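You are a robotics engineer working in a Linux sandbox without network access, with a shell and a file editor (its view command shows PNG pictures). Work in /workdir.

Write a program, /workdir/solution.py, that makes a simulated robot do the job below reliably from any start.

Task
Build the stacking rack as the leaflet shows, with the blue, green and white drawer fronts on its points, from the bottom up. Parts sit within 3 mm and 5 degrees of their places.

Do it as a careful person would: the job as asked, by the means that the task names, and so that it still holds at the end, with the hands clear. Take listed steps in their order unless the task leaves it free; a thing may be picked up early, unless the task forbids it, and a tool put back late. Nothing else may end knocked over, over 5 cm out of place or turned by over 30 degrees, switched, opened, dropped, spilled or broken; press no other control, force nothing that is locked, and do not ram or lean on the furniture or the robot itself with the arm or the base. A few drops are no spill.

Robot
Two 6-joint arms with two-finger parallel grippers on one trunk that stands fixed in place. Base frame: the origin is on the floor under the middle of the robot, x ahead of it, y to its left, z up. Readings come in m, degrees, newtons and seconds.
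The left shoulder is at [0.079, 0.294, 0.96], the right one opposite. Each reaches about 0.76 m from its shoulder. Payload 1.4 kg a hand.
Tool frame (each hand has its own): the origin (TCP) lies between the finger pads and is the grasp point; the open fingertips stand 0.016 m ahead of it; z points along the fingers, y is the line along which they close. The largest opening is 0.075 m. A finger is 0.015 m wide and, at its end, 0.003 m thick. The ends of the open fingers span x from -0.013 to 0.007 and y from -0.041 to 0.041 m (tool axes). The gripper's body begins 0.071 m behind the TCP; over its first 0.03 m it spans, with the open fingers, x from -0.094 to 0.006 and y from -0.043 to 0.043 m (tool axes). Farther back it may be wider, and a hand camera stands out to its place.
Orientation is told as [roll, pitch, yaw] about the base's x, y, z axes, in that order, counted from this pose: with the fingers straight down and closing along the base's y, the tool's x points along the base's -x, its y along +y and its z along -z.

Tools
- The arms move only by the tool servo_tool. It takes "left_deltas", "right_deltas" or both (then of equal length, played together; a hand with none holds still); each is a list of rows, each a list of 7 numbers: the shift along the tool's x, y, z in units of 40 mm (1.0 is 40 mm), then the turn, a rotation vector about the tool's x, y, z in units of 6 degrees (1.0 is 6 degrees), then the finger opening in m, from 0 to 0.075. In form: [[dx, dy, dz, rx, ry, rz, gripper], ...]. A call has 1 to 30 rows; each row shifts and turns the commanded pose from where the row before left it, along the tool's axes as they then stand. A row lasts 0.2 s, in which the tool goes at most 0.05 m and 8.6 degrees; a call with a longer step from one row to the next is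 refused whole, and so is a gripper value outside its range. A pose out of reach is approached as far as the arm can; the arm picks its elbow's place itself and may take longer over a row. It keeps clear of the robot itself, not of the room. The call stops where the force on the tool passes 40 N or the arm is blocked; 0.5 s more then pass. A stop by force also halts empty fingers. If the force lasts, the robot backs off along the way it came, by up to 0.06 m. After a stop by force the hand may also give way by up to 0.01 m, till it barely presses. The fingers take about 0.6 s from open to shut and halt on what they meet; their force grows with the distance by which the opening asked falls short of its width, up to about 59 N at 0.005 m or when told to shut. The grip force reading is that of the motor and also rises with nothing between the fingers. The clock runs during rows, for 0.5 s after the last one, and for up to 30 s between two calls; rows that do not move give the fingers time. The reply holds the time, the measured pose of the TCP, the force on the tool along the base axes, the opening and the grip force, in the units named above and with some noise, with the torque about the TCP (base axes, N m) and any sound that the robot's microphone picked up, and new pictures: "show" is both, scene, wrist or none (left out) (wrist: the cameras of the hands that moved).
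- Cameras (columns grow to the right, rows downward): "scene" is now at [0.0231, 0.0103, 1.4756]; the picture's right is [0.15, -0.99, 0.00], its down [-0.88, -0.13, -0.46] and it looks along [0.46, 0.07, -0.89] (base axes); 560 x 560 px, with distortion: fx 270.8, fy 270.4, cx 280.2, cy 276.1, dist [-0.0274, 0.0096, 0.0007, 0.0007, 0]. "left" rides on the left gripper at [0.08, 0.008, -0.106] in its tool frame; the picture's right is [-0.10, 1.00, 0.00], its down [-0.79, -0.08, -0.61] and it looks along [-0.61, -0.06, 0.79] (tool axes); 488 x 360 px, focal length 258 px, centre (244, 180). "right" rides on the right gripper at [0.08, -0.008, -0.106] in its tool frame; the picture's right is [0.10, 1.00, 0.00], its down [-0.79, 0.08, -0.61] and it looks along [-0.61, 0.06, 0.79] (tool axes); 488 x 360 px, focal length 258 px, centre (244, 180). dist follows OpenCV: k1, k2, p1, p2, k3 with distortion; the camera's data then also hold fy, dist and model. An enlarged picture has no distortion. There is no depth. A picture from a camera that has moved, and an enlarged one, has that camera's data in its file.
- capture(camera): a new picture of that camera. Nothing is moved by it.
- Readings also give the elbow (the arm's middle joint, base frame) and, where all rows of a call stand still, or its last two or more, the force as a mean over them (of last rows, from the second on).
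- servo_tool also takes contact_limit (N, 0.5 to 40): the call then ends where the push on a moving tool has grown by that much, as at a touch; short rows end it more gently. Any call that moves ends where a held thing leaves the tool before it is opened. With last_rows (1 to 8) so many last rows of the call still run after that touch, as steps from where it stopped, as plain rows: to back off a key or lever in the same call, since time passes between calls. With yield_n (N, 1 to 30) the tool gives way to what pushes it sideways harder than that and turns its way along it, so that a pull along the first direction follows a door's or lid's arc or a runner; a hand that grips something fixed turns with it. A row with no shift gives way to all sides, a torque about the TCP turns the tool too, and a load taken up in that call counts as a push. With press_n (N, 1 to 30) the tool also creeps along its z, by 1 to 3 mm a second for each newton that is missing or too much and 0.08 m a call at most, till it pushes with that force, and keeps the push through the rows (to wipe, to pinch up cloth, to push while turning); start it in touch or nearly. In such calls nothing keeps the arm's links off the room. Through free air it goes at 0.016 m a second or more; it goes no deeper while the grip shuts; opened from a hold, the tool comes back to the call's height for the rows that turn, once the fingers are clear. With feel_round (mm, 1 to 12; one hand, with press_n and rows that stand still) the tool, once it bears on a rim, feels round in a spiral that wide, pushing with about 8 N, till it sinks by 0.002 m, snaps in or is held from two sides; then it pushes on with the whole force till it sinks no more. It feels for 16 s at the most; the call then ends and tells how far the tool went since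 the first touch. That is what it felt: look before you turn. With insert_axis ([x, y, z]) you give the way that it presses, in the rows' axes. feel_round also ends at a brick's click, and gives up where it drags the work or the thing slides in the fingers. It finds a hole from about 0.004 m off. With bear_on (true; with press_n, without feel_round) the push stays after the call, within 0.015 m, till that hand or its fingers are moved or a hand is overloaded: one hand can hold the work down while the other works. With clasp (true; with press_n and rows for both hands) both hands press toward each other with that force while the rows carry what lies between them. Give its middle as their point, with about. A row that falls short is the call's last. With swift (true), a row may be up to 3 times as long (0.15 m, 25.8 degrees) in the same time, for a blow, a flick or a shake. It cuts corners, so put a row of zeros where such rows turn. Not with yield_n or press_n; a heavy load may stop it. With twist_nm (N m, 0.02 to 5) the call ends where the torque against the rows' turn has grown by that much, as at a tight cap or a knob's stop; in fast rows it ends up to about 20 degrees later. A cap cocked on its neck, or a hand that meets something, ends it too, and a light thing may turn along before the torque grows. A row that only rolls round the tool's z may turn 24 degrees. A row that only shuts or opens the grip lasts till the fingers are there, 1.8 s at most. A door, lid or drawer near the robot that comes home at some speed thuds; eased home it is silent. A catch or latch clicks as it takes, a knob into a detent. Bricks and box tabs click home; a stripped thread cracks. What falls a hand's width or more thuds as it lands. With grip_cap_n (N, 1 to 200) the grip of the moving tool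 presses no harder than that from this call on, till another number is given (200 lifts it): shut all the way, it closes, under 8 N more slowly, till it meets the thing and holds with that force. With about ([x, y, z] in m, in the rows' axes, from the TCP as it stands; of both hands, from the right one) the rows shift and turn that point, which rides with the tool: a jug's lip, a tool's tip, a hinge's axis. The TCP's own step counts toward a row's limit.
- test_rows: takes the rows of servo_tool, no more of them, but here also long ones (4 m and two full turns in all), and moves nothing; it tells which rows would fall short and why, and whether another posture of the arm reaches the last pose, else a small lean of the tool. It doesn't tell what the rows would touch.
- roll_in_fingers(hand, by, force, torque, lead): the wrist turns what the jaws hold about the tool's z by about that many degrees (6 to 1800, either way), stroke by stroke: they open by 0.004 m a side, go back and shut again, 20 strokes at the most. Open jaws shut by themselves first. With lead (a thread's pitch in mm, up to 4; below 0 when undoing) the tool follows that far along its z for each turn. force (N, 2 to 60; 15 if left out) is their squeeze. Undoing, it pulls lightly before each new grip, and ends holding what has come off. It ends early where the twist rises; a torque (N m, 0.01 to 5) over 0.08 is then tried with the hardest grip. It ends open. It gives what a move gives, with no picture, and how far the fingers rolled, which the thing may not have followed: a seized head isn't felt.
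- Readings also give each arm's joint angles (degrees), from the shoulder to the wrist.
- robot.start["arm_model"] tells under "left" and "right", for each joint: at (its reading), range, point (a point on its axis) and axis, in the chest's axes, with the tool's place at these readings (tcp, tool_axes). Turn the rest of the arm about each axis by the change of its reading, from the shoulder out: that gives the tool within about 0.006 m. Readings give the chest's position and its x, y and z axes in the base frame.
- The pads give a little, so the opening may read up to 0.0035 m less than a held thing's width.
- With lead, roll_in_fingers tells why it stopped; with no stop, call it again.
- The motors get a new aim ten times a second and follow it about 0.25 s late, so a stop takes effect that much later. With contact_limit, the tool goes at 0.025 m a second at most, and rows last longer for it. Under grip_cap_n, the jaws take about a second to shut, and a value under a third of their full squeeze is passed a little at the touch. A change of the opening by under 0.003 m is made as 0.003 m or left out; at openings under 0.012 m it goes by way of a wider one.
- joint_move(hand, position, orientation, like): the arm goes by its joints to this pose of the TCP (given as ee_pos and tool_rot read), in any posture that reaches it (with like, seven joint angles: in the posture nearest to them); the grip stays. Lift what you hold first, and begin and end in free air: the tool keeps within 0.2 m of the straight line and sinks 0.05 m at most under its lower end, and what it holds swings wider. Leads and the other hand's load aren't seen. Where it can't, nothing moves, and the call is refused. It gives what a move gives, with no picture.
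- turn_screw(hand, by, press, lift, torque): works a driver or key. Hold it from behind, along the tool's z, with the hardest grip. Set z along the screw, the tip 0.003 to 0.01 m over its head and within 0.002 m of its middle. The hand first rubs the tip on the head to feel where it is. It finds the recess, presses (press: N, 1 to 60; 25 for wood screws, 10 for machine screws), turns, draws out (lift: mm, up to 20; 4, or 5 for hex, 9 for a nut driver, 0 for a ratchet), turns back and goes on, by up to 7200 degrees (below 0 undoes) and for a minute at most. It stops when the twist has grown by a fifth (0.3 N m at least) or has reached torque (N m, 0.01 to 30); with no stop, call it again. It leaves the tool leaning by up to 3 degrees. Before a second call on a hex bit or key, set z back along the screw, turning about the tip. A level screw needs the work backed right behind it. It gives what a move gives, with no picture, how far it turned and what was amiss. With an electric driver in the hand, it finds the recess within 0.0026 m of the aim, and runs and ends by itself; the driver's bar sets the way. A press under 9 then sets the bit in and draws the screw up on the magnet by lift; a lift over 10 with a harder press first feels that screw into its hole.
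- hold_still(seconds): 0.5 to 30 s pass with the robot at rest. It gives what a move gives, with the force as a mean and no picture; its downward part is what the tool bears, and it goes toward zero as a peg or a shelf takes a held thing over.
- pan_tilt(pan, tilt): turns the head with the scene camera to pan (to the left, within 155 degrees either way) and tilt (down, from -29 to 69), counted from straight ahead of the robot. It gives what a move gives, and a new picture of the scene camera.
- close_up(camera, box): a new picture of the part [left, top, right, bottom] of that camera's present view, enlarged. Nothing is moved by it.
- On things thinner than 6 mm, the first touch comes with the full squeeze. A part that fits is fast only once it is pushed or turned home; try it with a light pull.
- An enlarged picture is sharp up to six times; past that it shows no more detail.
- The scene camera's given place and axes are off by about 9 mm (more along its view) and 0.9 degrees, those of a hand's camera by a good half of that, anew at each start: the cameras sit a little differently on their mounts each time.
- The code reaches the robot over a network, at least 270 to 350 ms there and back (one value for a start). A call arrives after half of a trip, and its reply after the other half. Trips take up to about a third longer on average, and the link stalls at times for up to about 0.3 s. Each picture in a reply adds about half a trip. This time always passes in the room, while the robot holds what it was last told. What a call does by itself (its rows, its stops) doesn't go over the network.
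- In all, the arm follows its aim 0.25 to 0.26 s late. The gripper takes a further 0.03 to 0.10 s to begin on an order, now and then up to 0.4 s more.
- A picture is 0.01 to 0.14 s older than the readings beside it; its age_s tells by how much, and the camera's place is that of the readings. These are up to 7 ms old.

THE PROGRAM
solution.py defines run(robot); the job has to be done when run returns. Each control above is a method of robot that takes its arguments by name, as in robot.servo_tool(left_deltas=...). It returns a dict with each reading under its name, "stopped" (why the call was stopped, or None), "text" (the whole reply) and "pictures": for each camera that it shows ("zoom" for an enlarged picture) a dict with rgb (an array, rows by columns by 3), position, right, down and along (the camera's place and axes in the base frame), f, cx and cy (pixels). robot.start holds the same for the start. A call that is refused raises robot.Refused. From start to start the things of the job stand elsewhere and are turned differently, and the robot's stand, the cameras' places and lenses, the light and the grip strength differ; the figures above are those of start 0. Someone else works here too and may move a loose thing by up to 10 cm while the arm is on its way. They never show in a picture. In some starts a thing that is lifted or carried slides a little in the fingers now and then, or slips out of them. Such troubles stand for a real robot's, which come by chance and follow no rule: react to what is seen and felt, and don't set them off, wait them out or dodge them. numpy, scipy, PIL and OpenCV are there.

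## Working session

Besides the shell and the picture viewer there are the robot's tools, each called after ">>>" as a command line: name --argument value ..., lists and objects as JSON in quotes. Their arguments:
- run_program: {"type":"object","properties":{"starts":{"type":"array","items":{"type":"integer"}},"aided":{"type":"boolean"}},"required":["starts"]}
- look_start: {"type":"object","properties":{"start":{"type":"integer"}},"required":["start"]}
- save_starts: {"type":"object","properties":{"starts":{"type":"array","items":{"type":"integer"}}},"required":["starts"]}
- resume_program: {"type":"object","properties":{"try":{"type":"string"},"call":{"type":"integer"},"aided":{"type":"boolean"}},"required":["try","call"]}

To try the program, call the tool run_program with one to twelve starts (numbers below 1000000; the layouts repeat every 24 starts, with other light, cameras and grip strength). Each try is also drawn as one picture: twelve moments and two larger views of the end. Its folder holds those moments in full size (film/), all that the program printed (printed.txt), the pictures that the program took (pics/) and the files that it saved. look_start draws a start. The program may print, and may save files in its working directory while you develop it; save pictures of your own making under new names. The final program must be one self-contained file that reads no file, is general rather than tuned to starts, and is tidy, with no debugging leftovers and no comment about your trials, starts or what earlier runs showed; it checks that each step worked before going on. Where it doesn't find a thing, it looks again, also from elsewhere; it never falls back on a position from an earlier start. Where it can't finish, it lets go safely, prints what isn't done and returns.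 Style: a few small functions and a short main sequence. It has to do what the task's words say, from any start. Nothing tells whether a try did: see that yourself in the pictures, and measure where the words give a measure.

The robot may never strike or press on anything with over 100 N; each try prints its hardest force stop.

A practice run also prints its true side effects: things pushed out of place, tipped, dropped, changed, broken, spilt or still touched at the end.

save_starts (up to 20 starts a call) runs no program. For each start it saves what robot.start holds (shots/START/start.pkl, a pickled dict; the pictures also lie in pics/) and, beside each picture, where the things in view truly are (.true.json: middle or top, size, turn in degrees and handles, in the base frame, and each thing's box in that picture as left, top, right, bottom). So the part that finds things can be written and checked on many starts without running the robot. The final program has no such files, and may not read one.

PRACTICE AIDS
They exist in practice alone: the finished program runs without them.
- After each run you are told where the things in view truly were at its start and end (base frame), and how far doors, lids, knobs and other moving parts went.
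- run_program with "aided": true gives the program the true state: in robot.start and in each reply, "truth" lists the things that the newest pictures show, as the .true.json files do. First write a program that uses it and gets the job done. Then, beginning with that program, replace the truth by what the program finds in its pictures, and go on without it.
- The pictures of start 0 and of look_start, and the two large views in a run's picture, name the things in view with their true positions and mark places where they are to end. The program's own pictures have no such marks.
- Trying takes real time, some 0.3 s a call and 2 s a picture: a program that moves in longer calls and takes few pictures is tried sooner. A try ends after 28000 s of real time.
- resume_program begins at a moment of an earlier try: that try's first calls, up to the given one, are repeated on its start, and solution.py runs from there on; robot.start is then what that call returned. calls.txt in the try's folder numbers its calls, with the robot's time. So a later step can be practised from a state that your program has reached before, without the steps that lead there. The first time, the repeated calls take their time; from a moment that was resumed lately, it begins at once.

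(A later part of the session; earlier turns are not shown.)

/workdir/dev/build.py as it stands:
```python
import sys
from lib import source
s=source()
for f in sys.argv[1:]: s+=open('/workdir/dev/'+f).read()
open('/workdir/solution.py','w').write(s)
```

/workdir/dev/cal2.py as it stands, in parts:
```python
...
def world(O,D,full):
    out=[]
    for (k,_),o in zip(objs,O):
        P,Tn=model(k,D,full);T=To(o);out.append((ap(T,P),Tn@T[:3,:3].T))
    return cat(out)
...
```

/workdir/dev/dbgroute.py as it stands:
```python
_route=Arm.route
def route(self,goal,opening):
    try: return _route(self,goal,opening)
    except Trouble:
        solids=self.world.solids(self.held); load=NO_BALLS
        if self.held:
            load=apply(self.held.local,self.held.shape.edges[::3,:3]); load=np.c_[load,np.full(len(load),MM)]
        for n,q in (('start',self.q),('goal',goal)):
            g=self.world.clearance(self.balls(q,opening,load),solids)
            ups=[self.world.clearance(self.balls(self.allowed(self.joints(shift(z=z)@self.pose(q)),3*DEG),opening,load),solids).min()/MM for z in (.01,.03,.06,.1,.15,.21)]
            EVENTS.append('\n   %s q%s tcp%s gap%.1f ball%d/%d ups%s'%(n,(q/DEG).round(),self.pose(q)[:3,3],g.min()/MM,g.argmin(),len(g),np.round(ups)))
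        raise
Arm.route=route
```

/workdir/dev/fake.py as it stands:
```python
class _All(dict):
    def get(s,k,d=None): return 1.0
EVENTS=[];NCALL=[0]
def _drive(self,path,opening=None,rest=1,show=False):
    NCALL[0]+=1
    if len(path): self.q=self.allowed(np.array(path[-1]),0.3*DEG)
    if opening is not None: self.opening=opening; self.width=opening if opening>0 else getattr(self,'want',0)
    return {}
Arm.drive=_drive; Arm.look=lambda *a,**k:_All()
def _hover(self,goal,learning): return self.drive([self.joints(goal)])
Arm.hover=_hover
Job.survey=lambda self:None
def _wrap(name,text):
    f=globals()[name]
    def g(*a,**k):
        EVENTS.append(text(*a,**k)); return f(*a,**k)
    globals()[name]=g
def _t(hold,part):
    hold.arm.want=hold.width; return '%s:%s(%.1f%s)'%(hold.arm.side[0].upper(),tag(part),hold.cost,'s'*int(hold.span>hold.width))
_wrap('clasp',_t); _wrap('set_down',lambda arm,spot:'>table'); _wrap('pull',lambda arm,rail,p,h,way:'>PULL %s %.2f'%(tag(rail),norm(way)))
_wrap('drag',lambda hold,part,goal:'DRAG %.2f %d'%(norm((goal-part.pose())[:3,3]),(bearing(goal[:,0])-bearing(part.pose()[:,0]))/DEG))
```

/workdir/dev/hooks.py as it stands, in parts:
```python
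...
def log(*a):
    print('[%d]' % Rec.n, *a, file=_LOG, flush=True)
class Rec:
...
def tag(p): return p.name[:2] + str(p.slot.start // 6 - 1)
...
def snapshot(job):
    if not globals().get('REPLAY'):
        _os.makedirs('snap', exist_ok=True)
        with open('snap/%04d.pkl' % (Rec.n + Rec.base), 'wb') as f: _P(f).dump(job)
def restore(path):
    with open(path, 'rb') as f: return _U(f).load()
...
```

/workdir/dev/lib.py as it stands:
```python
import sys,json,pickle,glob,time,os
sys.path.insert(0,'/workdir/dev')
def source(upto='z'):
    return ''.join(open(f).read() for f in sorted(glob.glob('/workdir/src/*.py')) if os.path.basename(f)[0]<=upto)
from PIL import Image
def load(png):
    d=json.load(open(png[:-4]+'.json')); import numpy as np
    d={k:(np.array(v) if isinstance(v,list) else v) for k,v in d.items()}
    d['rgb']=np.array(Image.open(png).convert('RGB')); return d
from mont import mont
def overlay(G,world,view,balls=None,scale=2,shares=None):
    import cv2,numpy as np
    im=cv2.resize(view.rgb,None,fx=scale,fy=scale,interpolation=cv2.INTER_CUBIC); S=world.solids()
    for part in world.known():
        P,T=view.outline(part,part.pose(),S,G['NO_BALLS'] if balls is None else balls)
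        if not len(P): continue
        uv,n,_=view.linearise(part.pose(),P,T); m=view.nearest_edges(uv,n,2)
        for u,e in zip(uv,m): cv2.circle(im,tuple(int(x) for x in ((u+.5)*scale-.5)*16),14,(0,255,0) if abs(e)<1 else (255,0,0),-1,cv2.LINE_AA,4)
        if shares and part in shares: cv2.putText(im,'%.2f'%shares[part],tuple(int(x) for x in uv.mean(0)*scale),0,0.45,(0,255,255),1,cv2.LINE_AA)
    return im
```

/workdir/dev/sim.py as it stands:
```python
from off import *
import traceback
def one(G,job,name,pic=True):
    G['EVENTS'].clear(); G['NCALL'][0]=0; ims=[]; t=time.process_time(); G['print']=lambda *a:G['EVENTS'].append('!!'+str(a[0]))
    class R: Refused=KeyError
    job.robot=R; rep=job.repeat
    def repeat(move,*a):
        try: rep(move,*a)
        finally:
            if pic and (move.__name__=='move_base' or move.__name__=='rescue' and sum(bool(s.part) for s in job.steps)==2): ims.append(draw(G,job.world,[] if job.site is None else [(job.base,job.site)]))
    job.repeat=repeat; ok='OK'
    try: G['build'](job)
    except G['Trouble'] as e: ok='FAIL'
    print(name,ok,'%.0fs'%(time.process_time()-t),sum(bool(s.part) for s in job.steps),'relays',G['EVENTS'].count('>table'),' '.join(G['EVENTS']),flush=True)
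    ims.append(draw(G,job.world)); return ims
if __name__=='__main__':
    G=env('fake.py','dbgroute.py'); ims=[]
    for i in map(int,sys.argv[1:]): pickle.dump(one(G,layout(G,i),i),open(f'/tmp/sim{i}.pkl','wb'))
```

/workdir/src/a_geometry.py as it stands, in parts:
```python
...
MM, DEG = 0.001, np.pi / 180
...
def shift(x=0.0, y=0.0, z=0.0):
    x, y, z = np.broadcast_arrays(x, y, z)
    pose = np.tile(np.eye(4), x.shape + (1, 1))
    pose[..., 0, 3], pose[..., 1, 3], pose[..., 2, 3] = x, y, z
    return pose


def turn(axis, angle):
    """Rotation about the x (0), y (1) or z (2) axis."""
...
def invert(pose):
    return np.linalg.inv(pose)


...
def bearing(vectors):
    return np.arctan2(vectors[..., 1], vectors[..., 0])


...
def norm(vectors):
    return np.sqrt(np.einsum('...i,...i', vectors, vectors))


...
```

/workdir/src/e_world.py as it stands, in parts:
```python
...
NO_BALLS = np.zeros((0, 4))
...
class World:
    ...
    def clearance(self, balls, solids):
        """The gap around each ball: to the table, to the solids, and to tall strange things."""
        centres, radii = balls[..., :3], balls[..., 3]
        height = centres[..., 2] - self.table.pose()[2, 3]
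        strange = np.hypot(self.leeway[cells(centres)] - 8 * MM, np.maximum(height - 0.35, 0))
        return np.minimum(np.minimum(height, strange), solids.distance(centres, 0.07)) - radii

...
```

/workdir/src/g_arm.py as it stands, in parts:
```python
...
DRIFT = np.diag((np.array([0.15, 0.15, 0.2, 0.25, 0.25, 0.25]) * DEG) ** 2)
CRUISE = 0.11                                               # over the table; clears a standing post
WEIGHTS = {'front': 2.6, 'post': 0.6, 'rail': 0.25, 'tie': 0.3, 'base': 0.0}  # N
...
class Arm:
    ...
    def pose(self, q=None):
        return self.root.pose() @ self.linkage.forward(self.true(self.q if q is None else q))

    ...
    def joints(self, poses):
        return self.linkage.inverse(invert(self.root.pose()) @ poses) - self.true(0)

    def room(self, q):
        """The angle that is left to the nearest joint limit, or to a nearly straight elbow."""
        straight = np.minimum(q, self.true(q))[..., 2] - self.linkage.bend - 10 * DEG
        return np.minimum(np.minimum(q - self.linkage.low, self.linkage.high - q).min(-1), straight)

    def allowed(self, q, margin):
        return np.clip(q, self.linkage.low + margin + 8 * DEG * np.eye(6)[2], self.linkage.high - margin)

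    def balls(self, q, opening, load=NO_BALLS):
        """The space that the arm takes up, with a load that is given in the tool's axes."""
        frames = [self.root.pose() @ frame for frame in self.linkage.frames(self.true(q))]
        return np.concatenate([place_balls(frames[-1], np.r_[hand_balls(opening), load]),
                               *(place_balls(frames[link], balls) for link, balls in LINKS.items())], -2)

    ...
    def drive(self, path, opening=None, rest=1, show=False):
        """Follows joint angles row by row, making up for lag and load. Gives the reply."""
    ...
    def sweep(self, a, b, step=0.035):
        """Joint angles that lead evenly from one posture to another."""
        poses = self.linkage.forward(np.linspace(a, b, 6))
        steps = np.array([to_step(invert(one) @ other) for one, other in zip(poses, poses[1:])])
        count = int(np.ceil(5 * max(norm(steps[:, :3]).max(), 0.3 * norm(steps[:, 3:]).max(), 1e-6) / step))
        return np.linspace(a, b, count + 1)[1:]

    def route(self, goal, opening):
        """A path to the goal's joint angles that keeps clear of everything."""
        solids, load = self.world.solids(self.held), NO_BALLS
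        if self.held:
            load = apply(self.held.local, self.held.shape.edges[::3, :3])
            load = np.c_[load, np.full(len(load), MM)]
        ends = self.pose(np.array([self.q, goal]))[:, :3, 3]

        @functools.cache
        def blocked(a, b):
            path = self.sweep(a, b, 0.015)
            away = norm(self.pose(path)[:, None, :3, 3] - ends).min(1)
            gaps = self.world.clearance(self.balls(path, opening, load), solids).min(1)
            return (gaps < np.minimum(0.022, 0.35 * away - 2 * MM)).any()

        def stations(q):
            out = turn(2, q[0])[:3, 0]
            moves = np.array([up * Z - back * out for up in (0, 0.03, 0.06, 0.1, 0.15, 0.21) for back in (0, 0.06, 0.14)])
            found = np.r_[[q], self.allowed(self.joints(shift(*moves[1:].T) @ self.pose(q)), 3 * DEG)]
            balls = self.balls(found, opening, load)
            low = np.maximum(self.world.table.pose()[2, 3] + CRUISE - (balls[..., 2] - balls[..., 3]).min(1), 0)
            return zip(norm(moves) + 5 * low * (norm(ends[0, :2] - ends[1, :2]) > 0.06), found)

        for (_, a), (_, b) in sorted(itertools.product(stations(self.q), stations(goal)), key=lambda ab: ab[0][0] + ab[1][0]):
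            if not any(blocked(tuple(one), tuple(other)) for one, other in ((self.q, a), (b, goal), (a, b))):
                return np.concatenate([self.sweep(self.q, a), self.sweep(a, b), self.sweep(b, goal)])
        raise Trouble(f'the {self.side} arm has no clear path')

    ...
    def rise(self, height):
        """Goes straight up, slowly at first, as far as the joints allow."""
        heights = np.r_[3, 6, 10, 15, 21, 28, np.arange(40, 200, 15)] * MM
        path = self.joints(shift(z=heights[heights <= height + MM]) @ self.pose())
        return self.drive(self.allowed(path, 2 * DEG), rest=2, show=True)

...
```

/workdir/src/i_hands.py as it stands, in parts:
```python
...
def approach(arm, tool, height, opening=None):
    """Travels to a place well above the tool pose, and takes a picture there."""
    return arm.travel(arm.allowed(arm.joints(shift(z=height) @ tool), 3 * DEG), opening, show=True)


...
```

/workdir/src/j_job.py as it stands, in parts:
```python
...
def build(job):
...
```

```bash
cd /workdir/dev; python3 - <<'E'
p='/workdir/src/g_arm.py'; s=open(p).read()
s=s.replace('''    def balls(self, q, opening, load=NO_BALLS):''','''    def nearest(self, poses):
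        """Joint angles for poses in free air; to reach them, the tool leans about its TCP as little as will do."""
        x, y, z = np.moveaxis(poses[..., None, :3, 3], -1, 0)
        pivots = shift(x, y, z) @ turn(2, np.arctan2(y - self.linkage.hub[1], x - self.linkage.hub[0]))
        q = self.joints(pivots @ turn(1, LEANS) @ invert(pivots) @ poses[..., None, :, :])
        best = (np.abs(LEANS) + 8 * np.maximum(2 * DEG - self.room(q), 0)).argmin(-1)
        return self.allowed(np.take_along_axis(q, best[..., None, None], -2)[..., 0, :], 2 * DEG)

    def balls(self, q, opening, load=NO_BALLS):''')
s=s.replace('''CRUISE = 0.11 ''','''LEANS = np.arange(-40, 20) * DEG
CRUISE = 0.11 ''')
s=s.replace('''        def blocked(a, b):
            path = self.sweep(a, b, 0.015)
            away = norm(self.pose(path)[:, None, :3, 3] - ends).min(1)
            gaps = self.world.clearance(self.balls(path, opening, load), solids).min(1)
            return (gaps < np.minimum(0.022, 0.35 * away - 2 * MM)).any()
''','''        def tightest(a, b):
            path = self.sweep(a, b, 0.015)
            away = norm(self.pose(path)[:, None, :3, 3] - ends).min(1)
            gaps = self.world.clearance(self.balls(path, opening, load), solids).min(1)
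            return gaps[gaps < 0.35 * away - 2 * MM].min(initial=np.inf)
''')
s=s.replace("self.allowed(self.joints(shift(*moves[1:].T) @ self.pose(q)), 3 * DEG)]","self.nearest(shift(*moves[1:].T) @ self.pose(q))]")
s=s.replace('''        for (_, a), (_, b) in sorted(itertools.product(stations(self.q), stations(goal)), key=lambda ab: ab[0][0] + ab[1][0]):
            if not any(blocked(tuple(one), tuple(other)) for one, other in ((self.q, a), (b, goal), (a, b))):
''','''        pairs = sorted(itertools.product(stations(self.q), stations(goal)), key=lambda pair: pair[0][0] + pair[1][0])
        for gap, ((_, a), (_, b)) in itertools.product((0.022, 0.01, 0.003, -0.003), pairs):
            if all(tightest(tuple(one), tuple(other)) > gap for one, other in ((self.q, a), (b, goal), (a, b))):
''')
s=s.replace('''        path = self.joints(shift(z=heights[heights <= height + MM]) @ self.pose())
        return self.drive(self.allowed(path, 2 * DEG), rest=2, show=True)''','''        return self.drive(self.nearest(shift(z=heights[heights <= height + MM]) @ self.pose()), rest=2, show=True)''')
open(p,'w').write(s)
p='/workdir/src/i_hands.py'; s=open(p).read()
s=s.replace("arm.allowed(arm.joints(shift(z=height) @ tool), 3 * DEG)","arm.nearest(shift(z=height) @ tool)")
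open(p,'w').write(s)
E
(python3 sim.py 0 4 1 2 3 5 > /tmp/a.txt 2>&1 &  python3 sim.py 6 11 7 8 9 10 > /tmp/b.txt 2>&1; wait); cat /tmp/a.txt /tmp/b.txt | cut -c1-700
```

```text
0 OK 20s 19 relays 4 L:ti4(1.7) >table DRAG 0.05 -36 L:ba0(1.6) L:ra10(0.2) L:ra11(0.2) L:ra7(3.6s) >table L:bl1(0.0) L:po15(0.1) L:po19(0.0) L:po17(0.0) L:po12(0.2) L:ra7(0.2) L:ra9(0.4) L:gr2(0.3) L:po16(0.3) L:po14(0.5) R:po13(0.2) >table L:po13(0.0) R:po18(1.5) L:ra8(3.2s) R:ra6(3.8s) >table L:ra6(0.1) L:wh3(0.1) L:ti4(0.7) L:ti5(1.6)
4 OK 27s 19 relays 2 DRAG 0.01 40 L:ba0(1.7) L:ra11(0.3) L:ra10(0.2) L:bl1(0.0) L:po19(0.2) L:po13(0.1) L:po17(0.1) L:po15(0.1) L:ra7(0.4) L:ra9(0.2) L:gr2(0.4) L:po16(0.3) L:po14(0.2) L:po18(0.3) L:po12(0.3) R:ra8(2.4s) >table L:ra8(0.6) R:ti4(1.5) >PULL ra6 0.10 >table L:ra6(0.5) L:wh3(0.1) L:ti4(0.8) L:ti5(0.5)
1 OK 15s 19 relays 1 DRAG 0.02 34 L:ba0(1.2) L:ra11(0.2) L:ra9(0.2) L:bl1(0.0) L:po18(0.1) L:po19(0.1) L:po15(0.1) L:po17(0.3) L:ra10(0.3) L:ra7(0.8) L:gr2(0.1) L:po16(0.3) R:po14(0.3) L:po12(0.4) L:po13(0.5) R:ra6(1.3) R:ra8(1.5s) >table L:ra8(0.1) L:wh3(0.1) L:ti5(0.7) L:ti4(0.6)
2 OK 30s 19 relays 4 DRAG 0.01 27 L:ba0(1.6) L:ra11(0.2) L:ra10(0.2) L:ra9(2.5s) >table L:bl1(0.0) L:po19(0.1) L:po17(0.0) L:po18(0.0) L:po12(0.1) L:ra9(0.1) L:ra8(0.9s) L:gr2(0.3) L:po13(0.4) L:po15(0.4) R:po14(0.4) R:po16(0.2) >table L:po16(0.0) R:ra6(2.1s) >table L:ra6(0.2) R:ti5(1.3) >PULL ra7 0.16 >table L:ra7(1.6s) L:wh3(0.1) L:ti5(0.9) L:ti4(0.8)
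3 OK 13s 19 relays 1 DRAG 0.03 -44 L:ba0(1.5) L:ra10(1.5) L:ra11(0.2) L:bl1(0.0) L:po19(0.1) L:po14(0.1) L:po15(0.1) L:po17(0.1) L:ra8(0.2) L:ra9(0.1) L:gr2(0.5) L:po16(0.3) L:po12(0.4) L:po13(0.7) R:po18(0.2) >table L:po18(0.0) L:ra7(0.6) L:ra6(1.2s) L:wh3(0.1) L:ti5(0.6) L:ti4(3.3)
5 OK 35s 19 relays 2 DRAG 0.04 -40 L:ba0(1.7) L:ra10(0.3) L:ra11(0.2) L:bl1(0.1) L:po18(0.2) L:po14(0.1) L:po17(0.1) L:po15(0.2) L:ra9(0.3) L:ra7(0.2) L:gr2(0.7) L:po13(0.3) L:po12(0.3) L:po19(0.6) L:po16(0.7) L:ti5(1.8) >PULL ra6 0.16 >table L:ra6(0.5) L:ti5(1.4) >PULL ra8 0.10 >table L:ra8(0.5) L:wh3(0.1) L:ti5(0.7) L:ti4(1.9)
6 OK 19s 19 relays 3 L:ti4(0.8) >table DRAG 0.03 26 L:ba0(1.2) L:ra11(0.2) L:ra10(0.2) L:bl1(0.0) L:po16(0.1) L:po14(0.2) L:po17(0.3) L:po12(0.5) L:ra6(0.6) L:ra7(3.1s) L:gr2(0.1) L:po13(0.7) R:po15(0.3) R:po18(0.7) >table L:po18(0.0) R:po19(0.8) R:ra8(1.4) R:ra9(0.4) >table L:ra9(0.1) L:wh3(0.0) L:ti4(0.6) L:ti5(2.8)
11 OK 9s 19 relays 0 L:ra10(0.2) L:ra9(0.4) L:bl1(0.0) L:po15(0.1) L:po19(0.0) L:po18(0.0) L:po13(0.0) L:ra11(0.1) R:ra6(1.5) L:gr2(0.0) L:po17(0.3) R:po14(0.1) L:po16(0.4) R:po12(0.4) R:ra7(0.8) R:ra8(3.2) L:wh3(0.0) L:ti5(0.6) L:ti4(0.9)
7 OK 37s 19 relays 1 DRAG 0.01 -40 L:ba0(1.2) L:ra11(0.2) L:ra9(0.2) L:bl1(0.0) L:po18(0.3) L:po19(0.0) L:po16(0.0) L:po14(0.0) L:ra8(0.1) L:ra10(0.1) L:gr2(0.3) L:po12(0.3) L:po17(0.2) L:po15(0.3) L:po13(0.3) L:ra6(2.0s) R:ti5(1.4) >PULL ra7 0.16 >table L:ra7(1.1s) L:wh3(0.0) L:ti5(0.6) L:ti4(0.6)
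8 OK 29s 19 relays 4 L:ra10(0.5) >table DRAG 0.21 -322 L:ba0(3.1) L:ra10(0.3) L:ra9(0.3) L:bl1(0.0) L:po19(0.2) L:po16(0.2) L:po18(0.3) L:po13(0.4) L:ra11(0.4) L:ra7(1.0) L:gr2(0.1) L:po12(0.5) L:po15(0.6) R:po17(0.4) R:po14(0.6) R:ra6(0.8) >table L:ra6(0.5) R:ti5(1.4) >PULL ra8 0.16 >table R:ra8(0.5) >table L:ra8(0.2) L:wh3(0.1) L:ti5(0.7) L:ti4(1.4)
9 OK 15s 19 relays 2 L:ra10(0.2) L:ra11(0.2) R:ti4(2.3) >PULL ra7 0.10 >table L:bl1(0.0) L:po18(0.2) L:po13(0.2) R:po12(0.0) R:po14(0.3) R:ra7(1.4) L:ra9(0.8s) L:gr2(0.1) L:po17(0.3) L:po16(0.3) R:po15(0.1) R:po19(0.4) R:ra8(0.4) R:ra6(3.0s) >table L:ra6(0.2) L:wh3(0.1) L:ti5(1.0) L:ti4(0.5)
10 OK 26s 19 relays 2 DRAG 0.01 25 L:ba0(1.2) L:ra11(0.3) L:ra8(0.3) L:bl1(0.0) L:po16(0.1) R:po14(0.1) L:po19(0.2) R:po12(0.3) L:ra10(0.3) R:ra7(1.4) L:gr2(0.1) L:po13(0.4) R:po18(0.2) L:po15(0.7) R:po17(0.4) R:ti5(2.0) >PULL ra9 0.16 >table R:ra9(0.6) R:ti4(1.3) >PULL ra6 0.16 >table R:ra6(2.4) L:wh3(0.1) L:ti5(0.6) L:ti4(0.5)
```

```bash
cd /workdir/dev; cat > full.py <<'E'

def _say(name,text):
    f=globals()[name]
    def g(*a,**k):
        log('>>',name,text(*a,**k),'t=%.0f'%Rec.me.last.get('time',0) if hasattr(Rec.me,'_r') and 'last' in vars(Rec.me) else ''); return f(*a,**k)
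    globals()[name]=g
def _pitch(T): return np.degrees(np.arccos(-T[2,2]))
_say('clasp',lambda hold,part:'%s %s cost %.1f skew %d pitch %.0f at %s grip %s'%(hold.arm.side,tag(part),hold.cost,hold.span>hold.width,_pitch(part.pose()@hold.pose),part.pose()[:3,3].round(3),(hold.pose[:3,3]/MM).round()))
_say('put',lambda arm,frame,seat,*a,**k:'%s %s'%(tag(arm.held),(frame.pose()@seat)[:3,3].round(3)))
_say('pull',lambda arm,rail,p,h,way:'%s %.3f %s'%(tag(rail),p,way))
_say('drag',lambda hold,part,goal:'%s %d'%((goal-part.pose())[:3,3],(bearing(goal[:,0])-bearing(part.pose()[:,0]))/DEG))
_say('press',lambda hold,part,seat:tag(part))
_say('release',lambda arm,*a,**k:'width %.1f'%(arm.width/MM))
_misfit=misfit
def misfit(part,seat):
    out=_misfit(part,seat); log('  misfit %.1f %.1f'%(out[0]/MM,out[1]/MM)); return out
_print=print
def print(*a,**k):
    if 'file' not in k: log('!!',*a); a=('[%d]'%Rec.n,*a)
    _print(*a,**k)
def _snap(name):
    f=getattr(Job,name)
    def g(self,*a,**k):
        snapshot(self); t=_tm.process_time(); log('==',name,'done',sum(bool(s.part) for s in self.steps)); return f(self,*a,**k)
    setattr(Job,name,g)
for _n in ('fit','move_base','rescue','survey'): _snap(_n)
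_run=run
RESUME=None
def run(robot):
    robot=Rec(robot)
    try:
        if RESUME:
            job=restore(RESUME); Rec.base=int(RESUME[-8:-4]); build(job)
        else: _run(robot)
    except Exception:
        log(_tb.format_exc()); raise
    finally:
        log('END calls',Rec.n,'cpu %.0f'%_tm.process_time())
E
python3 build.py hooks.py full.py; python3 -c "import ast;ast.parse(open('/workdir/solution.py').read())"
```

```text
(no output)
```

>>> run_program --starts '[107,97]' --aided true

```text
start 107: the program crashed; ended at 455 s after 186 calls; force stops 0; side effects: none; picture: runs/016_start107/film.png
truly, at the start (base frame, m): rack base middle [0.494, 0.189, 0.764], turned 119.0 degrees; pointed rail middle [0.273, -0.015, 0.751], turned -171.0 degrees; pointed rail middle [0.334, -0.06, 0.751], turned 0.0 degrees; blue slab front middle [0.425, 0.543, 0.761], turned -88.0 degrees; rack post middle [0.266, -0.181, 0.785], turned -59.0 degrees; rack post middle [0.377, -0.084, 0.785], turned -83.0 degrees; rack post middle [0.441, -0.101, 0.785], turned -119.0 degrees; rack post middle [0.454, -0.211, 0.785], turned -110.0 degrees; pointed rail middle [0.576, -0.077, 0.751], turned 64.0 degrees; pointed rail middle [0.44, -0.364, 0.751], turned 117.0 degrees; green slab front middle [0.558, 0.475, 0.761], turned -81.0 degrees; rack post middle [0.266, -0.124, 0.785], turned -91.0 degrees; rack post middle [0.358, -0.257, 0.785], turned -68.0 degrees; rack post middle [0.538, -0.19, 0.785], turned -74.0 degrees; rack post middle [0.512, -0.247, 0.785], turned -62.0 degrees; pointed rail middle [0.662, -0.22, 0.751], turned -23.0 degrees
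truly, at the end (base frame, m): rack base middle [0.494, 0.189, 0.764], turned 119.0 degrees; pointed rail middle [0.535, 0.115, 0.771], turned -61.0 degrees; pointed rail middle [0.334, -0.06, 0.751], turned 0.0 degrees; blue slab front middle [0.494, 0.189, 0.803], turned -61.0 degrees; rack post middle [0.479, 0.084, 0.817], turned -116.0 degrees; rack post middle [0.59, 0.145, 0.817], turned -8.0 degrees; rack post middle [0.509, 0.294, 0.817], turned -48.0 degrees; rack post middle [0.454, -0.211, 0.785], turned -110.0 degrees; pointed rail middle [0.453, 0.264, 0.771], turned 118.0 degrees; pointed rail middle [0.44, -0.364, 0.751], turned 117.0 degrees; green slab front middle [0.558, 0.475, 0.761], turned -81.0 degrees; rack post middle [0.266, -0.124, 0.785], turned -91.0 degrees; rack post middle [0.397, 0.233, 0.817], turned -101.0 degrees; rack post middle [0.538, -0.19, 0.785], turned -74.0 degrees; rack post middle [0.512, -0.247, 0.785], turned -62.0 degrees; pointed rail middle [0.662, -0.22, 0.751], turned -23.0 degrees
[180] a post is out of reach
[181] a post is out of reach
[182] a post is out of reach
[183] a post is out of reach
[184] a post is out of reach
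[185] a post is out of reach
[186] a post is out of reach
Traceback (most recent call last):
  File "solution.py", line 1693, in run
    else: _run(robot)
          ~~~~^^^^^^^
  File "solution.py", line 1600, in run
    build(job)
    ~~~~~^^^^^
  File "solution.py", line 1608, in build
    job.repeat(job.rescue)
    ~~~~~~~~~~^^^^^^^^^^^^
  File "solution.py", line 1585, in repeat
    if move(*arguments):
       ~~~~^^^^^^^^^^^^
  File "solution.py", line 1683, in g
    snapshot(self); t=_tm.process_time(); log('==',name,'done',sum(bool(s.part) for s in self.steps)); return f(self,*a,**k)
                                                                                                              ~^^^^^^^^^^^^^
  File "solution.py", line 1517, in rescue
    return part is None or self.put_aside(part)
                           ~~~~~~~~~~~~~~^^^^^^
  File "solution.py", line 1464, in put_aside
    return self.rake(part, keep, avoid)
           ~~~~~~~~~^^^^^^^^^^^^^^^^^^^
  File "solution.py", line 1487, in rake
    raise Trouble(f'a {rail.name} is out of reach')
<run_path>.Trouble: a post is out of reach

start 97: the program crashed; ended at 1350 s after 459 calls; force stops 0; side effects: dry tie is still touched; picture: runs/016_start97/film.png
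truly, at the start (base frame, m): rack base middle [0.511, 0.203, 0.764], turned -97.0 degrees; pointed rail middle [0.293, -0.057, 0.751], turned 139.0 degrees; pointed rail middle [0.404, -0.068, 0.751], turned -3.0 degrees; blue slab front middle [0.429, 0.494, 0.761], turned -91.0 degrees; rack post middle [0.303, -0.165, 0.785], turned -85.0 degrees; rack post middle [0.386, -0.187, 0.785], turned -84.0 degrees; rack post middle [0.559, -0.199, 0.785], turned -91.0 degrees; rack post middle [0.475, -0.213, 0.785], turned -57.0 degrees; pointed rail middle [0.522, -0.346, 0.751], turned 36.0 degrees; pointed rail middle [0.473, -0.036, 0.751], turned -2.0 degrees; green slab front middle [0.579, 0.534, 0.761], turned -91.0 degrees; rack post middle [0.259, -0.22, 0.785], turned -106.0 degrees; rack post middle [0.314, -0.286, 0.785], turned -72.0 degrees; rack post middle [0.373, -0.289, 0.785], turned -110.0 degrees; rack post middle [0.4, -0.242, 0.785], turned -75.0 degrees; pointed rail middle [0.531, -0.071, 0.751], turned 175.0 degrees
truly, at the end (base frame, m): rack base middle [0.493, 0.19, 0.764], turned -84.0 degrees; pointed rail middle [0.484, 0.275, 0.771], turned -84.0 degrees; pointed rail middle [0.502, 0.106, 0.771], turned 96.0 degrees; blue slab front middle [0.494, 0.191, 0.803], turned -84.0 degrees; rack post middle [0.566, 0.112, 0.817], turned -15.0 degrees; rack post middle [0.421, 0.268, 0.817], turned -22.0 degrees; rack post middle [0.439, 0.1, 0.891], turned -104.0 degrees; rack post middle [0.439, 0.099, 0.817], turned -37.0 degrees; pointed rail middle [0.502, 0.106, 0.919], turned 96.0 degrees; pointed rail middle [0.503, 0.106, 0.845], turned 96.0 degrees; green slab front middle [0.493, 0.189, 0.877], turned -84.0 degrees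; rack post middle [0.548, 0.282, 0.817], turned -24.0 degrees; rack post middle [0.548, 0.282, 0.891], turned -5.0 degrees; rack post middle [0.421, 0.268, 0.891], turned 16.0 degrees; rack post middle [0.566, 0.112, 0.891], turned -12.0 degrees; pointed rail middle [0.484, 0.275, 0.845], turned -84.0 degrees
[39] the base is not where it was expected
[292] the tie does not sit right
[335] the tie does not go home
[353] the tie does not go home
[381] the tie does not go home
[411] the tie does not go home
[429] the tie does not go home
[459] the tie does not go home
Traceback (most recent call last):
  File "solution.py", line 1693, in run
    else: _run(robot)
          ~~~~^^^^^^^
  File "solution.py", line 1600, in run
    build(job)
    ~~~~~^^^^^
  File "solution.py", line 1609, in build
    job.repeat(job.fit, group)
    ~~~~~~~~~~^^^^^^^^^^^^^^^^
  File "solution.py", line 1585, in repeat
    if move(*arguments):
       ~~~~^^^^^^^^^^^^
  File "solution.py", line 1683, in g
    snapshot(self); t=_tm.process_time(); log('==',name,'done',sum(bool(s.part) for s in self.steps)); return f(self,*a,**k)
                                                                                                              ~^^^^^^^^^^^^^
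  File "solution.py", line 1546, in fit
    self.mount(hold.arm, step)
    ~~~~~~~~~~^^^^^^^^^^^^^^^^
  File "solution.py", line 1552, in mount
    seat = put(arm, base, step.seat, 1.4 * MM, step.depth, step.drop, step.gape)
  File "solution.py", line 1664, in g
    log('>>',name,text(*a,**k),'t=%.0f'%Rec.me.last.get('time',0) if hasattr(Rec.me,'_r') and 'last' in vars(Rec.me) else ''); return f(*a,**k)
                                                                                                                                      ~^^^^^^^^
  File "solution.py", line 1231, in put
    raise Trouble(f'the {part.name} does not go home')
<run_path>.Trouble: the tie does not go home
```

```bash
cd /workdir/runs; grep -v "see cam" 016_start97/dev.log | head -190 | cut -c1-170
```

```text
[0] == survey done 0
[20] == move_base done 0
[20] >> drag [0.   0.01 0.  ] 33 t=70
[20] >> clasp left ba0 cost 1.2 skew 0 pitch 15 at [0.51 0.21 0.74] grip [85. 64. 41.] t=70
[39] !! the base is not where it was expected
[40] == survey done 0
[47] == move_base done 0
[47] == fit done 0
[47] >> clasp left ra11 cost 0.3 skew 0 pitch 34 at [ 0.4  -0.07  0.74] grip [ 4. -0. 20.] t=0
[53] >> put ra11 [0.5  0.11 0.76] t=140
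[55]   misfit 0.9 34.7
[56]   misfit 1.3 0.6
[56] >> release width 25.0 t=152
[58]   misfit 0.5 0.9
[58] == fit done 1
[58] >> clasp left ra10 cost 0.2 skew 0 pitch 18 at [ 0.29 -0.06  0.74] grip [-1.  0. 20.] t=157
[63] >> put ra10 [0.48 0.28 0.76] t=173
[65]   misfit 2.6 33.7
[66]   misfit 0.7 34.4
[67]   misfit 0.5 0.1
[67] >> release width 25.0 t=189
[69]   misfit 0.2 0.7
[69] == fit done 2
[69] == rescue done 2
[69] == fit done 2
[69] >> clasp left bl1 cost 0.0 skew 0 pitch 18 at [0.42 0.5  0.74] grip [ 0.  0. 39.] t=194
[74] >> put bl1 [0.49 0.19 0.78] t=207
[76]   misfit 1.8 4.2
[77]   misfit 1.4 5.2
[78]   misfit 2.0 0.3
[78] >> release width 21.1 t=219
[80]   misfit 1.7 -0.3
[80] == fit done 3
[80] == rescue done 3
[80] == fit done 3
[80] >> clasp left po18 cost 0.0 skew 0 pitch 18 at [ 0.3  -0.17  0.74] grip [ 0.  0. 52.] t=224
[85] >> put po18 [0.56 0.12 0.77] t=239
[87]   misfit 1.9 17.3
[88]   misfit 1.0 24.8
[89]   misfit 1.1 0.4
[89] >> release width 20.9 t=252
[91]   misfit 0.7 0.7
[91] == fit done 4
[91] >> clasp left po19 cost 0.0 skew 0 pitch 26 at [ 0.26 -0.22  0.74] grip [ 0.  0. 52.] t=257
[97] >> put po19 [0.54 0.29 0.77] t=275
[99]   misfit 1.9 23.5
[100]   misfit 1.2 23.1
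[101]   misfit 0.9 0.5
[101] >> release width 20.9 t=290
[103]   misfit 0.1 1.1
[103] == fit done 5
[104] >> clasp right po13 cost 0.1 skew 0 pitch 26 at [ 0.48 -0.21  0.74] grip [ 0.  0. 52.] t=301
[110] >> put po13 [0.43 0.1  0.77] t=320
[112]   misfit 1.6 20.0
[113]   misfit 0.9 23.5
[114]   misfit 0.4 1.0
[114] >> release width 21.1 t=333
[116]   misfit 0.6 1.7
[116] == fit done 6
[118] >> clasp left po12 cost 0.1 skew 0 pitch 26 at [ 0.39 -0.19  0.74] grip [ 0.  0. 52.] t=348
[126] >> put po12 [0.41 0.27 0.77] t=372
[128]   misfit 2.3 26.7
[129]   misfit 0.2 22.0
[130]   misfit 0.6 0.7
[130] >> release width 20.9 t=387
[132]   misfit 0.3 1.9
[132] == fit done 7
[132] == rescue done 7
[132] == fit done 7
[132] >> clasp left ra9 cost 0.2 skew 0 pitch 18 at [ 0.47 -0.03  0.74] grip [-1.  0. 20.] t=392
[139] >> put ra9 [0.5  0.11 0.83] t=411
[141]   misfit 1.2 34.3
[142]   misfit 0.8 0.8
[142] >> release width 25.0 t=423
[144]   misfit 0.2 1.3
[144] == fit done 8
[144] >> clasp left ra6 cost 1.5 skew 0 pitch 48 at [ 0.53 -0.07  0.74] grip [-37.   0.  19.] t=428
[149] >> put ra6 [0.48 0.28 0.83] t=443
[151]   misfit 6.9 40.1
[152]   misfit 0.7 33.9
[153]   misfit 2.0 0.5
[153] >> release width 25.0 t=458
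[155]   misfit 1.0 0.6
[155] == fit done 9
[155] == rescue done 9
[155] == fit done 9
[155] >> clasp left gr2 cost 0.1 skew 0 pitch 26 at [0.57 0.54 0.74] grip [ 0.  0. 39.] t=463
[161] >> put gr2 [0.49 0.19 0.85] t=477
[163]   misfit 2.0 5.7
[164]   misfit 0.9 4.3
[165]   misfit 0.6 1.3
[165] >> release width 21.1 t=489
[167]   misfit 1.0 0.4
[167] == fit done 10
[167] == rescue done 10
[167] == fit done 10
[167] >> clasp left po14 cost 0.3 skew 0 pitch 42 at [ 0.4  -0.24  0.74] grip [ 0.  0. 51.] t=494
[172] >> put po14 [0.56 0.12 0.84] t=508
[174]   misfit 0.8 24.0
[175]   misfit 1.6 0.7
[175] >> release width 20.9 t=519
[177]   misfit 0.6 0.9
[177] == fit done 11
[177] >> clasp left po15 cost 0.3 skew 0 pitch 42 at [ 0.32 -0.29  0.74] grip [ 0.  0. 51.] t=524
[182] >> put po15 [0.54 0.29 0.84] t=538
[184]   misfit 2.3 22.2
[185]   misfit 1.0 22.6
[186]   misfit 1.1 0.5
[186] >> release width 20.6 t=554
[188]   misfit 0.1 0.8
[188] == fit done 12
[189] >> clasp right po17 cost 0.1 skew 0 pitch 34 at [ 0.56 -0.2   0.74] grip [ 0.  0. 52.] t=565
[195] >> put po17 [0.43 0.1  0.84] t=584
[197]   misfit 2.2 15.4
[198]   misfit 0.2 22.6
[199]   misfit 0.5 1.1
[199] >> release width 21.1 t=597
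[201]   misfit 0.4 1.6
[201] == fit done 13
[203] >> clasp left po16 cost 0.5 skew 0 pitch 48 at [ 0.38 -0.29  0.74] grip [ 0.  0. 51.] t=612
[212] >> put po16 [0.41 0.27 0.84] t=640
[214]   misfit 2.6 24.1
[215]   misfit 1.0 22.6
[216]   misfit 0.6 0.8
[216] >> release width 20.6 t=656
[218]   misfit 0.6 0.8
[218] == fit done 14
[218] == rescue done 14
[218] == fit done 14
[219] >> clasp right ra8 cost 0.6 skew 0 pitch 48 at [ 0.53 -0.34  0.74] grip [ 8. -0. 19.] t=666
[225] >> put ra8 [0.5  0.11 0.91] t=685
[227]   misfit 1.5 27.8
[228]   misfit 0.5 35.3
[229]   misfit 0.7 1.8
[229] >> release width 25.0 t=699
[231]   misfit 0.3 1.0
[231] == fit done 15
[231] >> clasp right ra7 cost 1.5 skew 1 pitch 48 at [ 0.65 -0.17  0.74] grip [-8.  0. 19.] t=704
[237] >> put ra7 [ 0.39 -0.02  0.74] t=721
[239]   misfit 1.1 5.9
[240]   misfit 2.0 1.2
[240] >> release width 25.0 t=731
[242] == fit done 15
[244] >> clasp left ra7 cost 0.1 skew 0 pitch 18 at [ 0.39 -0.02  0.74] grip [ 1.  0. 20.] t=744
[251] >> put ra7 [0.48 0.28 0.91] t=766
[253]   misfit 2.3 33.4
[254]   misfit 0.9 35.4
[255]   misfit 1.1 0.7
[255] >> release width 25.0 t=781
[257]   misfit 0.6 0.7
[257] == fit done 16
[257] == rescue done 16
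[257] == fit done 16
[257] >> clasp left wh3 cost 0.0 skew 0 pitch 18 at [0.27 0.5  0.74] grip [ 0.  0. 39.] t=786
[263] >> put wh3 [0.49 0.19 0.93] t=803
[265]   misfit 2.9 0.8
[266]   misfit 1.5 7.4
[267]   misfit 0.3 8.3
[268]   misfit 1.0 -0.1
[268] >> release width 20.9 t=819
[270]   misfit 1.0 -0.1
[270] == fit done 17
[270] == rescue done 17
[270] == fit done 17
[270] >> clasp left ti5 cost 1.5 skew 0 pitch 42 at [0.25 0.18 0.74] grip [ 1. -0. 22.] t=824
[276] >> put ti5 [0.55 0.2  0.92] t=841
[278]   misfit 3.8 20.8
[279]   misfit 1.0 20.0
[280]   misfit 3.1 13.1
[282]   misfit 0.5 20.6
[283]   misfit 1.6 14.0
[285]   misfit 1.9 21.9
[286]   misfit 1.2 21.3
[287]   misfit 2.9 13.0
[289]   misfit 0.9 21.1
[290]   misfit 2.4 11.4
[290] >> release width 22.8 t=878
[292]   misfit 3.1 -0.4
[292] !! the tie does not sit right
[293] == fit done 17
[295] >> clasp right ti4 cost 1.6 skew 0 pitch 26 at [0.35 0.15 0.74] grip [ 4.  0. 23.] t=894
[302] >> put ti4 [ 0.43 -0.06  0.74] t=916
[304]   misfit 1.0 6.2
[305]   misfit 2.1 -2.6
[305] >> release width 22.8 t=928
[308] == fit done 17
[310] >> clasp left ti4 cost 1.3 skew 0 pitch 48 at [ 0.43 -0.06  0.74] grip [-3.  0. 21.] t=943
[317] >> put ti4 [0.55 0.2  0.92] t=966
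[319]   misfit 1.7 17.6
[320]   misfit 1.4 23.6
```

View /workdir/runs/016_start97/film.png

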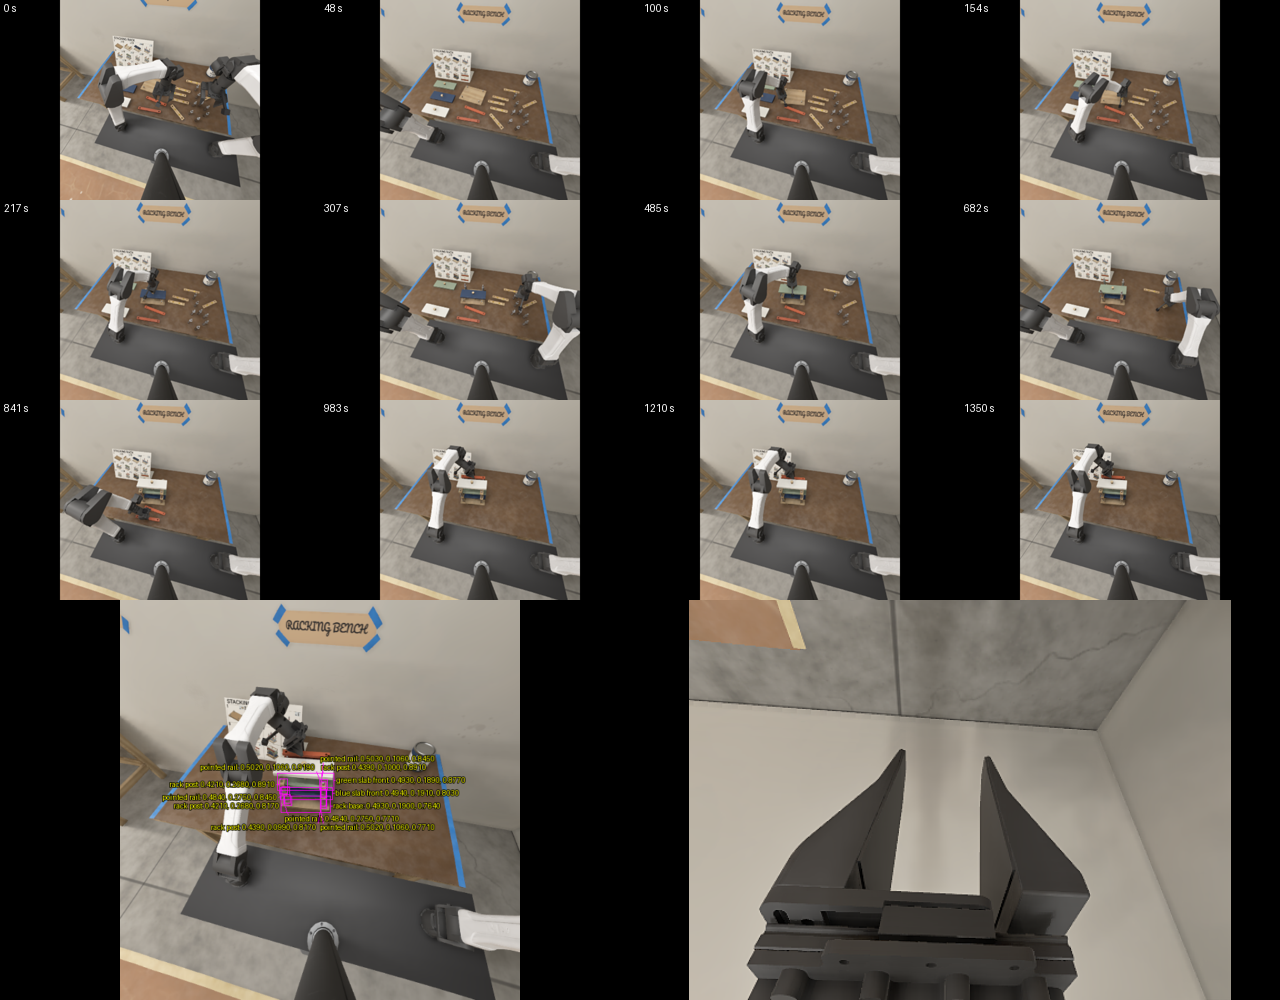

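```bash
cd /workdir/dev; sed -n '/^\[276\]/,/^\[293\]/p' ../runs/016_start97/dev.log | cut -c1-220; SHOW="279 280 290 292" python3 replay.py 016_start97
```

```text
[276]   see cam0.4mm/0.14 ti4:0.91 po13:0.85 ba0:0.68 ra9:0.87 po17:0.92 ra11:0.96 ra8:0.91 *ti5:0.92 inhand [-1.   0.2 -1.  -0.2 -0.4 -0.1]
[276] >> put ti5 [0.55 0.2  0.92] t=841
[277]   see cam0.8mm/0.28 wh3:0.92 *ti5:0.85 inhand [-0.2  0.  -0.2 -0.1 -0.  -0.1]
[278]   see cam1.1mm/0.07 wh3:0.92 *ti5:0.86 inhand [ 0.   0.   0.1 -0.   0.   0. ]
[278]   misfit 3.8 20.8
[279]   see cam0.6mm/0.10 wh3:0.87 *ti5:0.87 inhand [ 0.   0.   0.2  0.   0.1 -0. ]
[279]   misfit 1.0 20.0
[280]   see cam2.5mm/0.51 wh3:0.61 *ti5:0.87 inhand [ 0.  -0.   0.1 -0.   0.  -0. ]
[280]   misfit 3.1 13.1
[281]   see cam0.9mm/0.35 wh3:0.74 *ti5:0.84 inhand [-0.  0.  0. -0.  0.  0.]
[282]   see cam0.8mm/0.07 wh3:0.80 *ti5:0.88 inhand [ 0. -0.  0. -0.  0. -0.]
[282]   misfit 0.5 20.6
[283]   see cam1.9mm/0.50 wh3:0.83 *ti5:0.87 inhand [-0.1  0.   0.  -0.   0.1 -0. ]
[283]   misfit 1.6 14.0
[284]   see cam1.4mm/0.40 wh3:0.83 *ti5:0.85 inhand [-0.  -0.  -0.2 -0.  -0.  -0. ]
[285]   see cam1.3mm/0.39 wh3:0.79 *ti5:0.86 inhand [-0.   0.   0.1 -0.   0.  -0. ]
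[285]   misfit 1.9 21.9
[286]   see cam0.5mm/0.13 wh3:0.91 *ti5:0.87 inhand [ 0.  0.  0. -0.  0.  0.]
[286]   misfit 1.2 21.3
[287]   see cam2.2mm/0.49 wh3:0.73 *ti5:0.87 inhand [ 0.  0.  0. -0. -0. -0.]
[287]   misfit 2.9 13.0
[288]   see cam0.7mm/0.19 wh3:0.86 *ti5:0.88 inhand [ 0.  -0.  -0.1 -0.  -0.1 -0. ]
[289]   see cam1.0mm/0.18 wh3:0.91 *ti5:0.88 inhand [ 0.  0.  0. -0.  0. -0.]
[289]   misfit 0.9 21.1
[290]   see cam1.5mm/0.35 wh3:0.78 *ti5:0.87 inhand [ 0.1  0.   0.1 -0.   0.   0. ]
[290]   misfit 2.4 11.4
[290] >> release width 22.8 t=878
[292]   see cam1.0mm/0.17 wh3:0.89 po14:0.54 ra8:0.68 po17:0.58 *ti5:0.94
[292]   misfit 3.1 -0.4
[292] !! the tie does not sit right
[293] == fit done 17
[39] the base is not where it was expected
[292] the tie does not sit right
```

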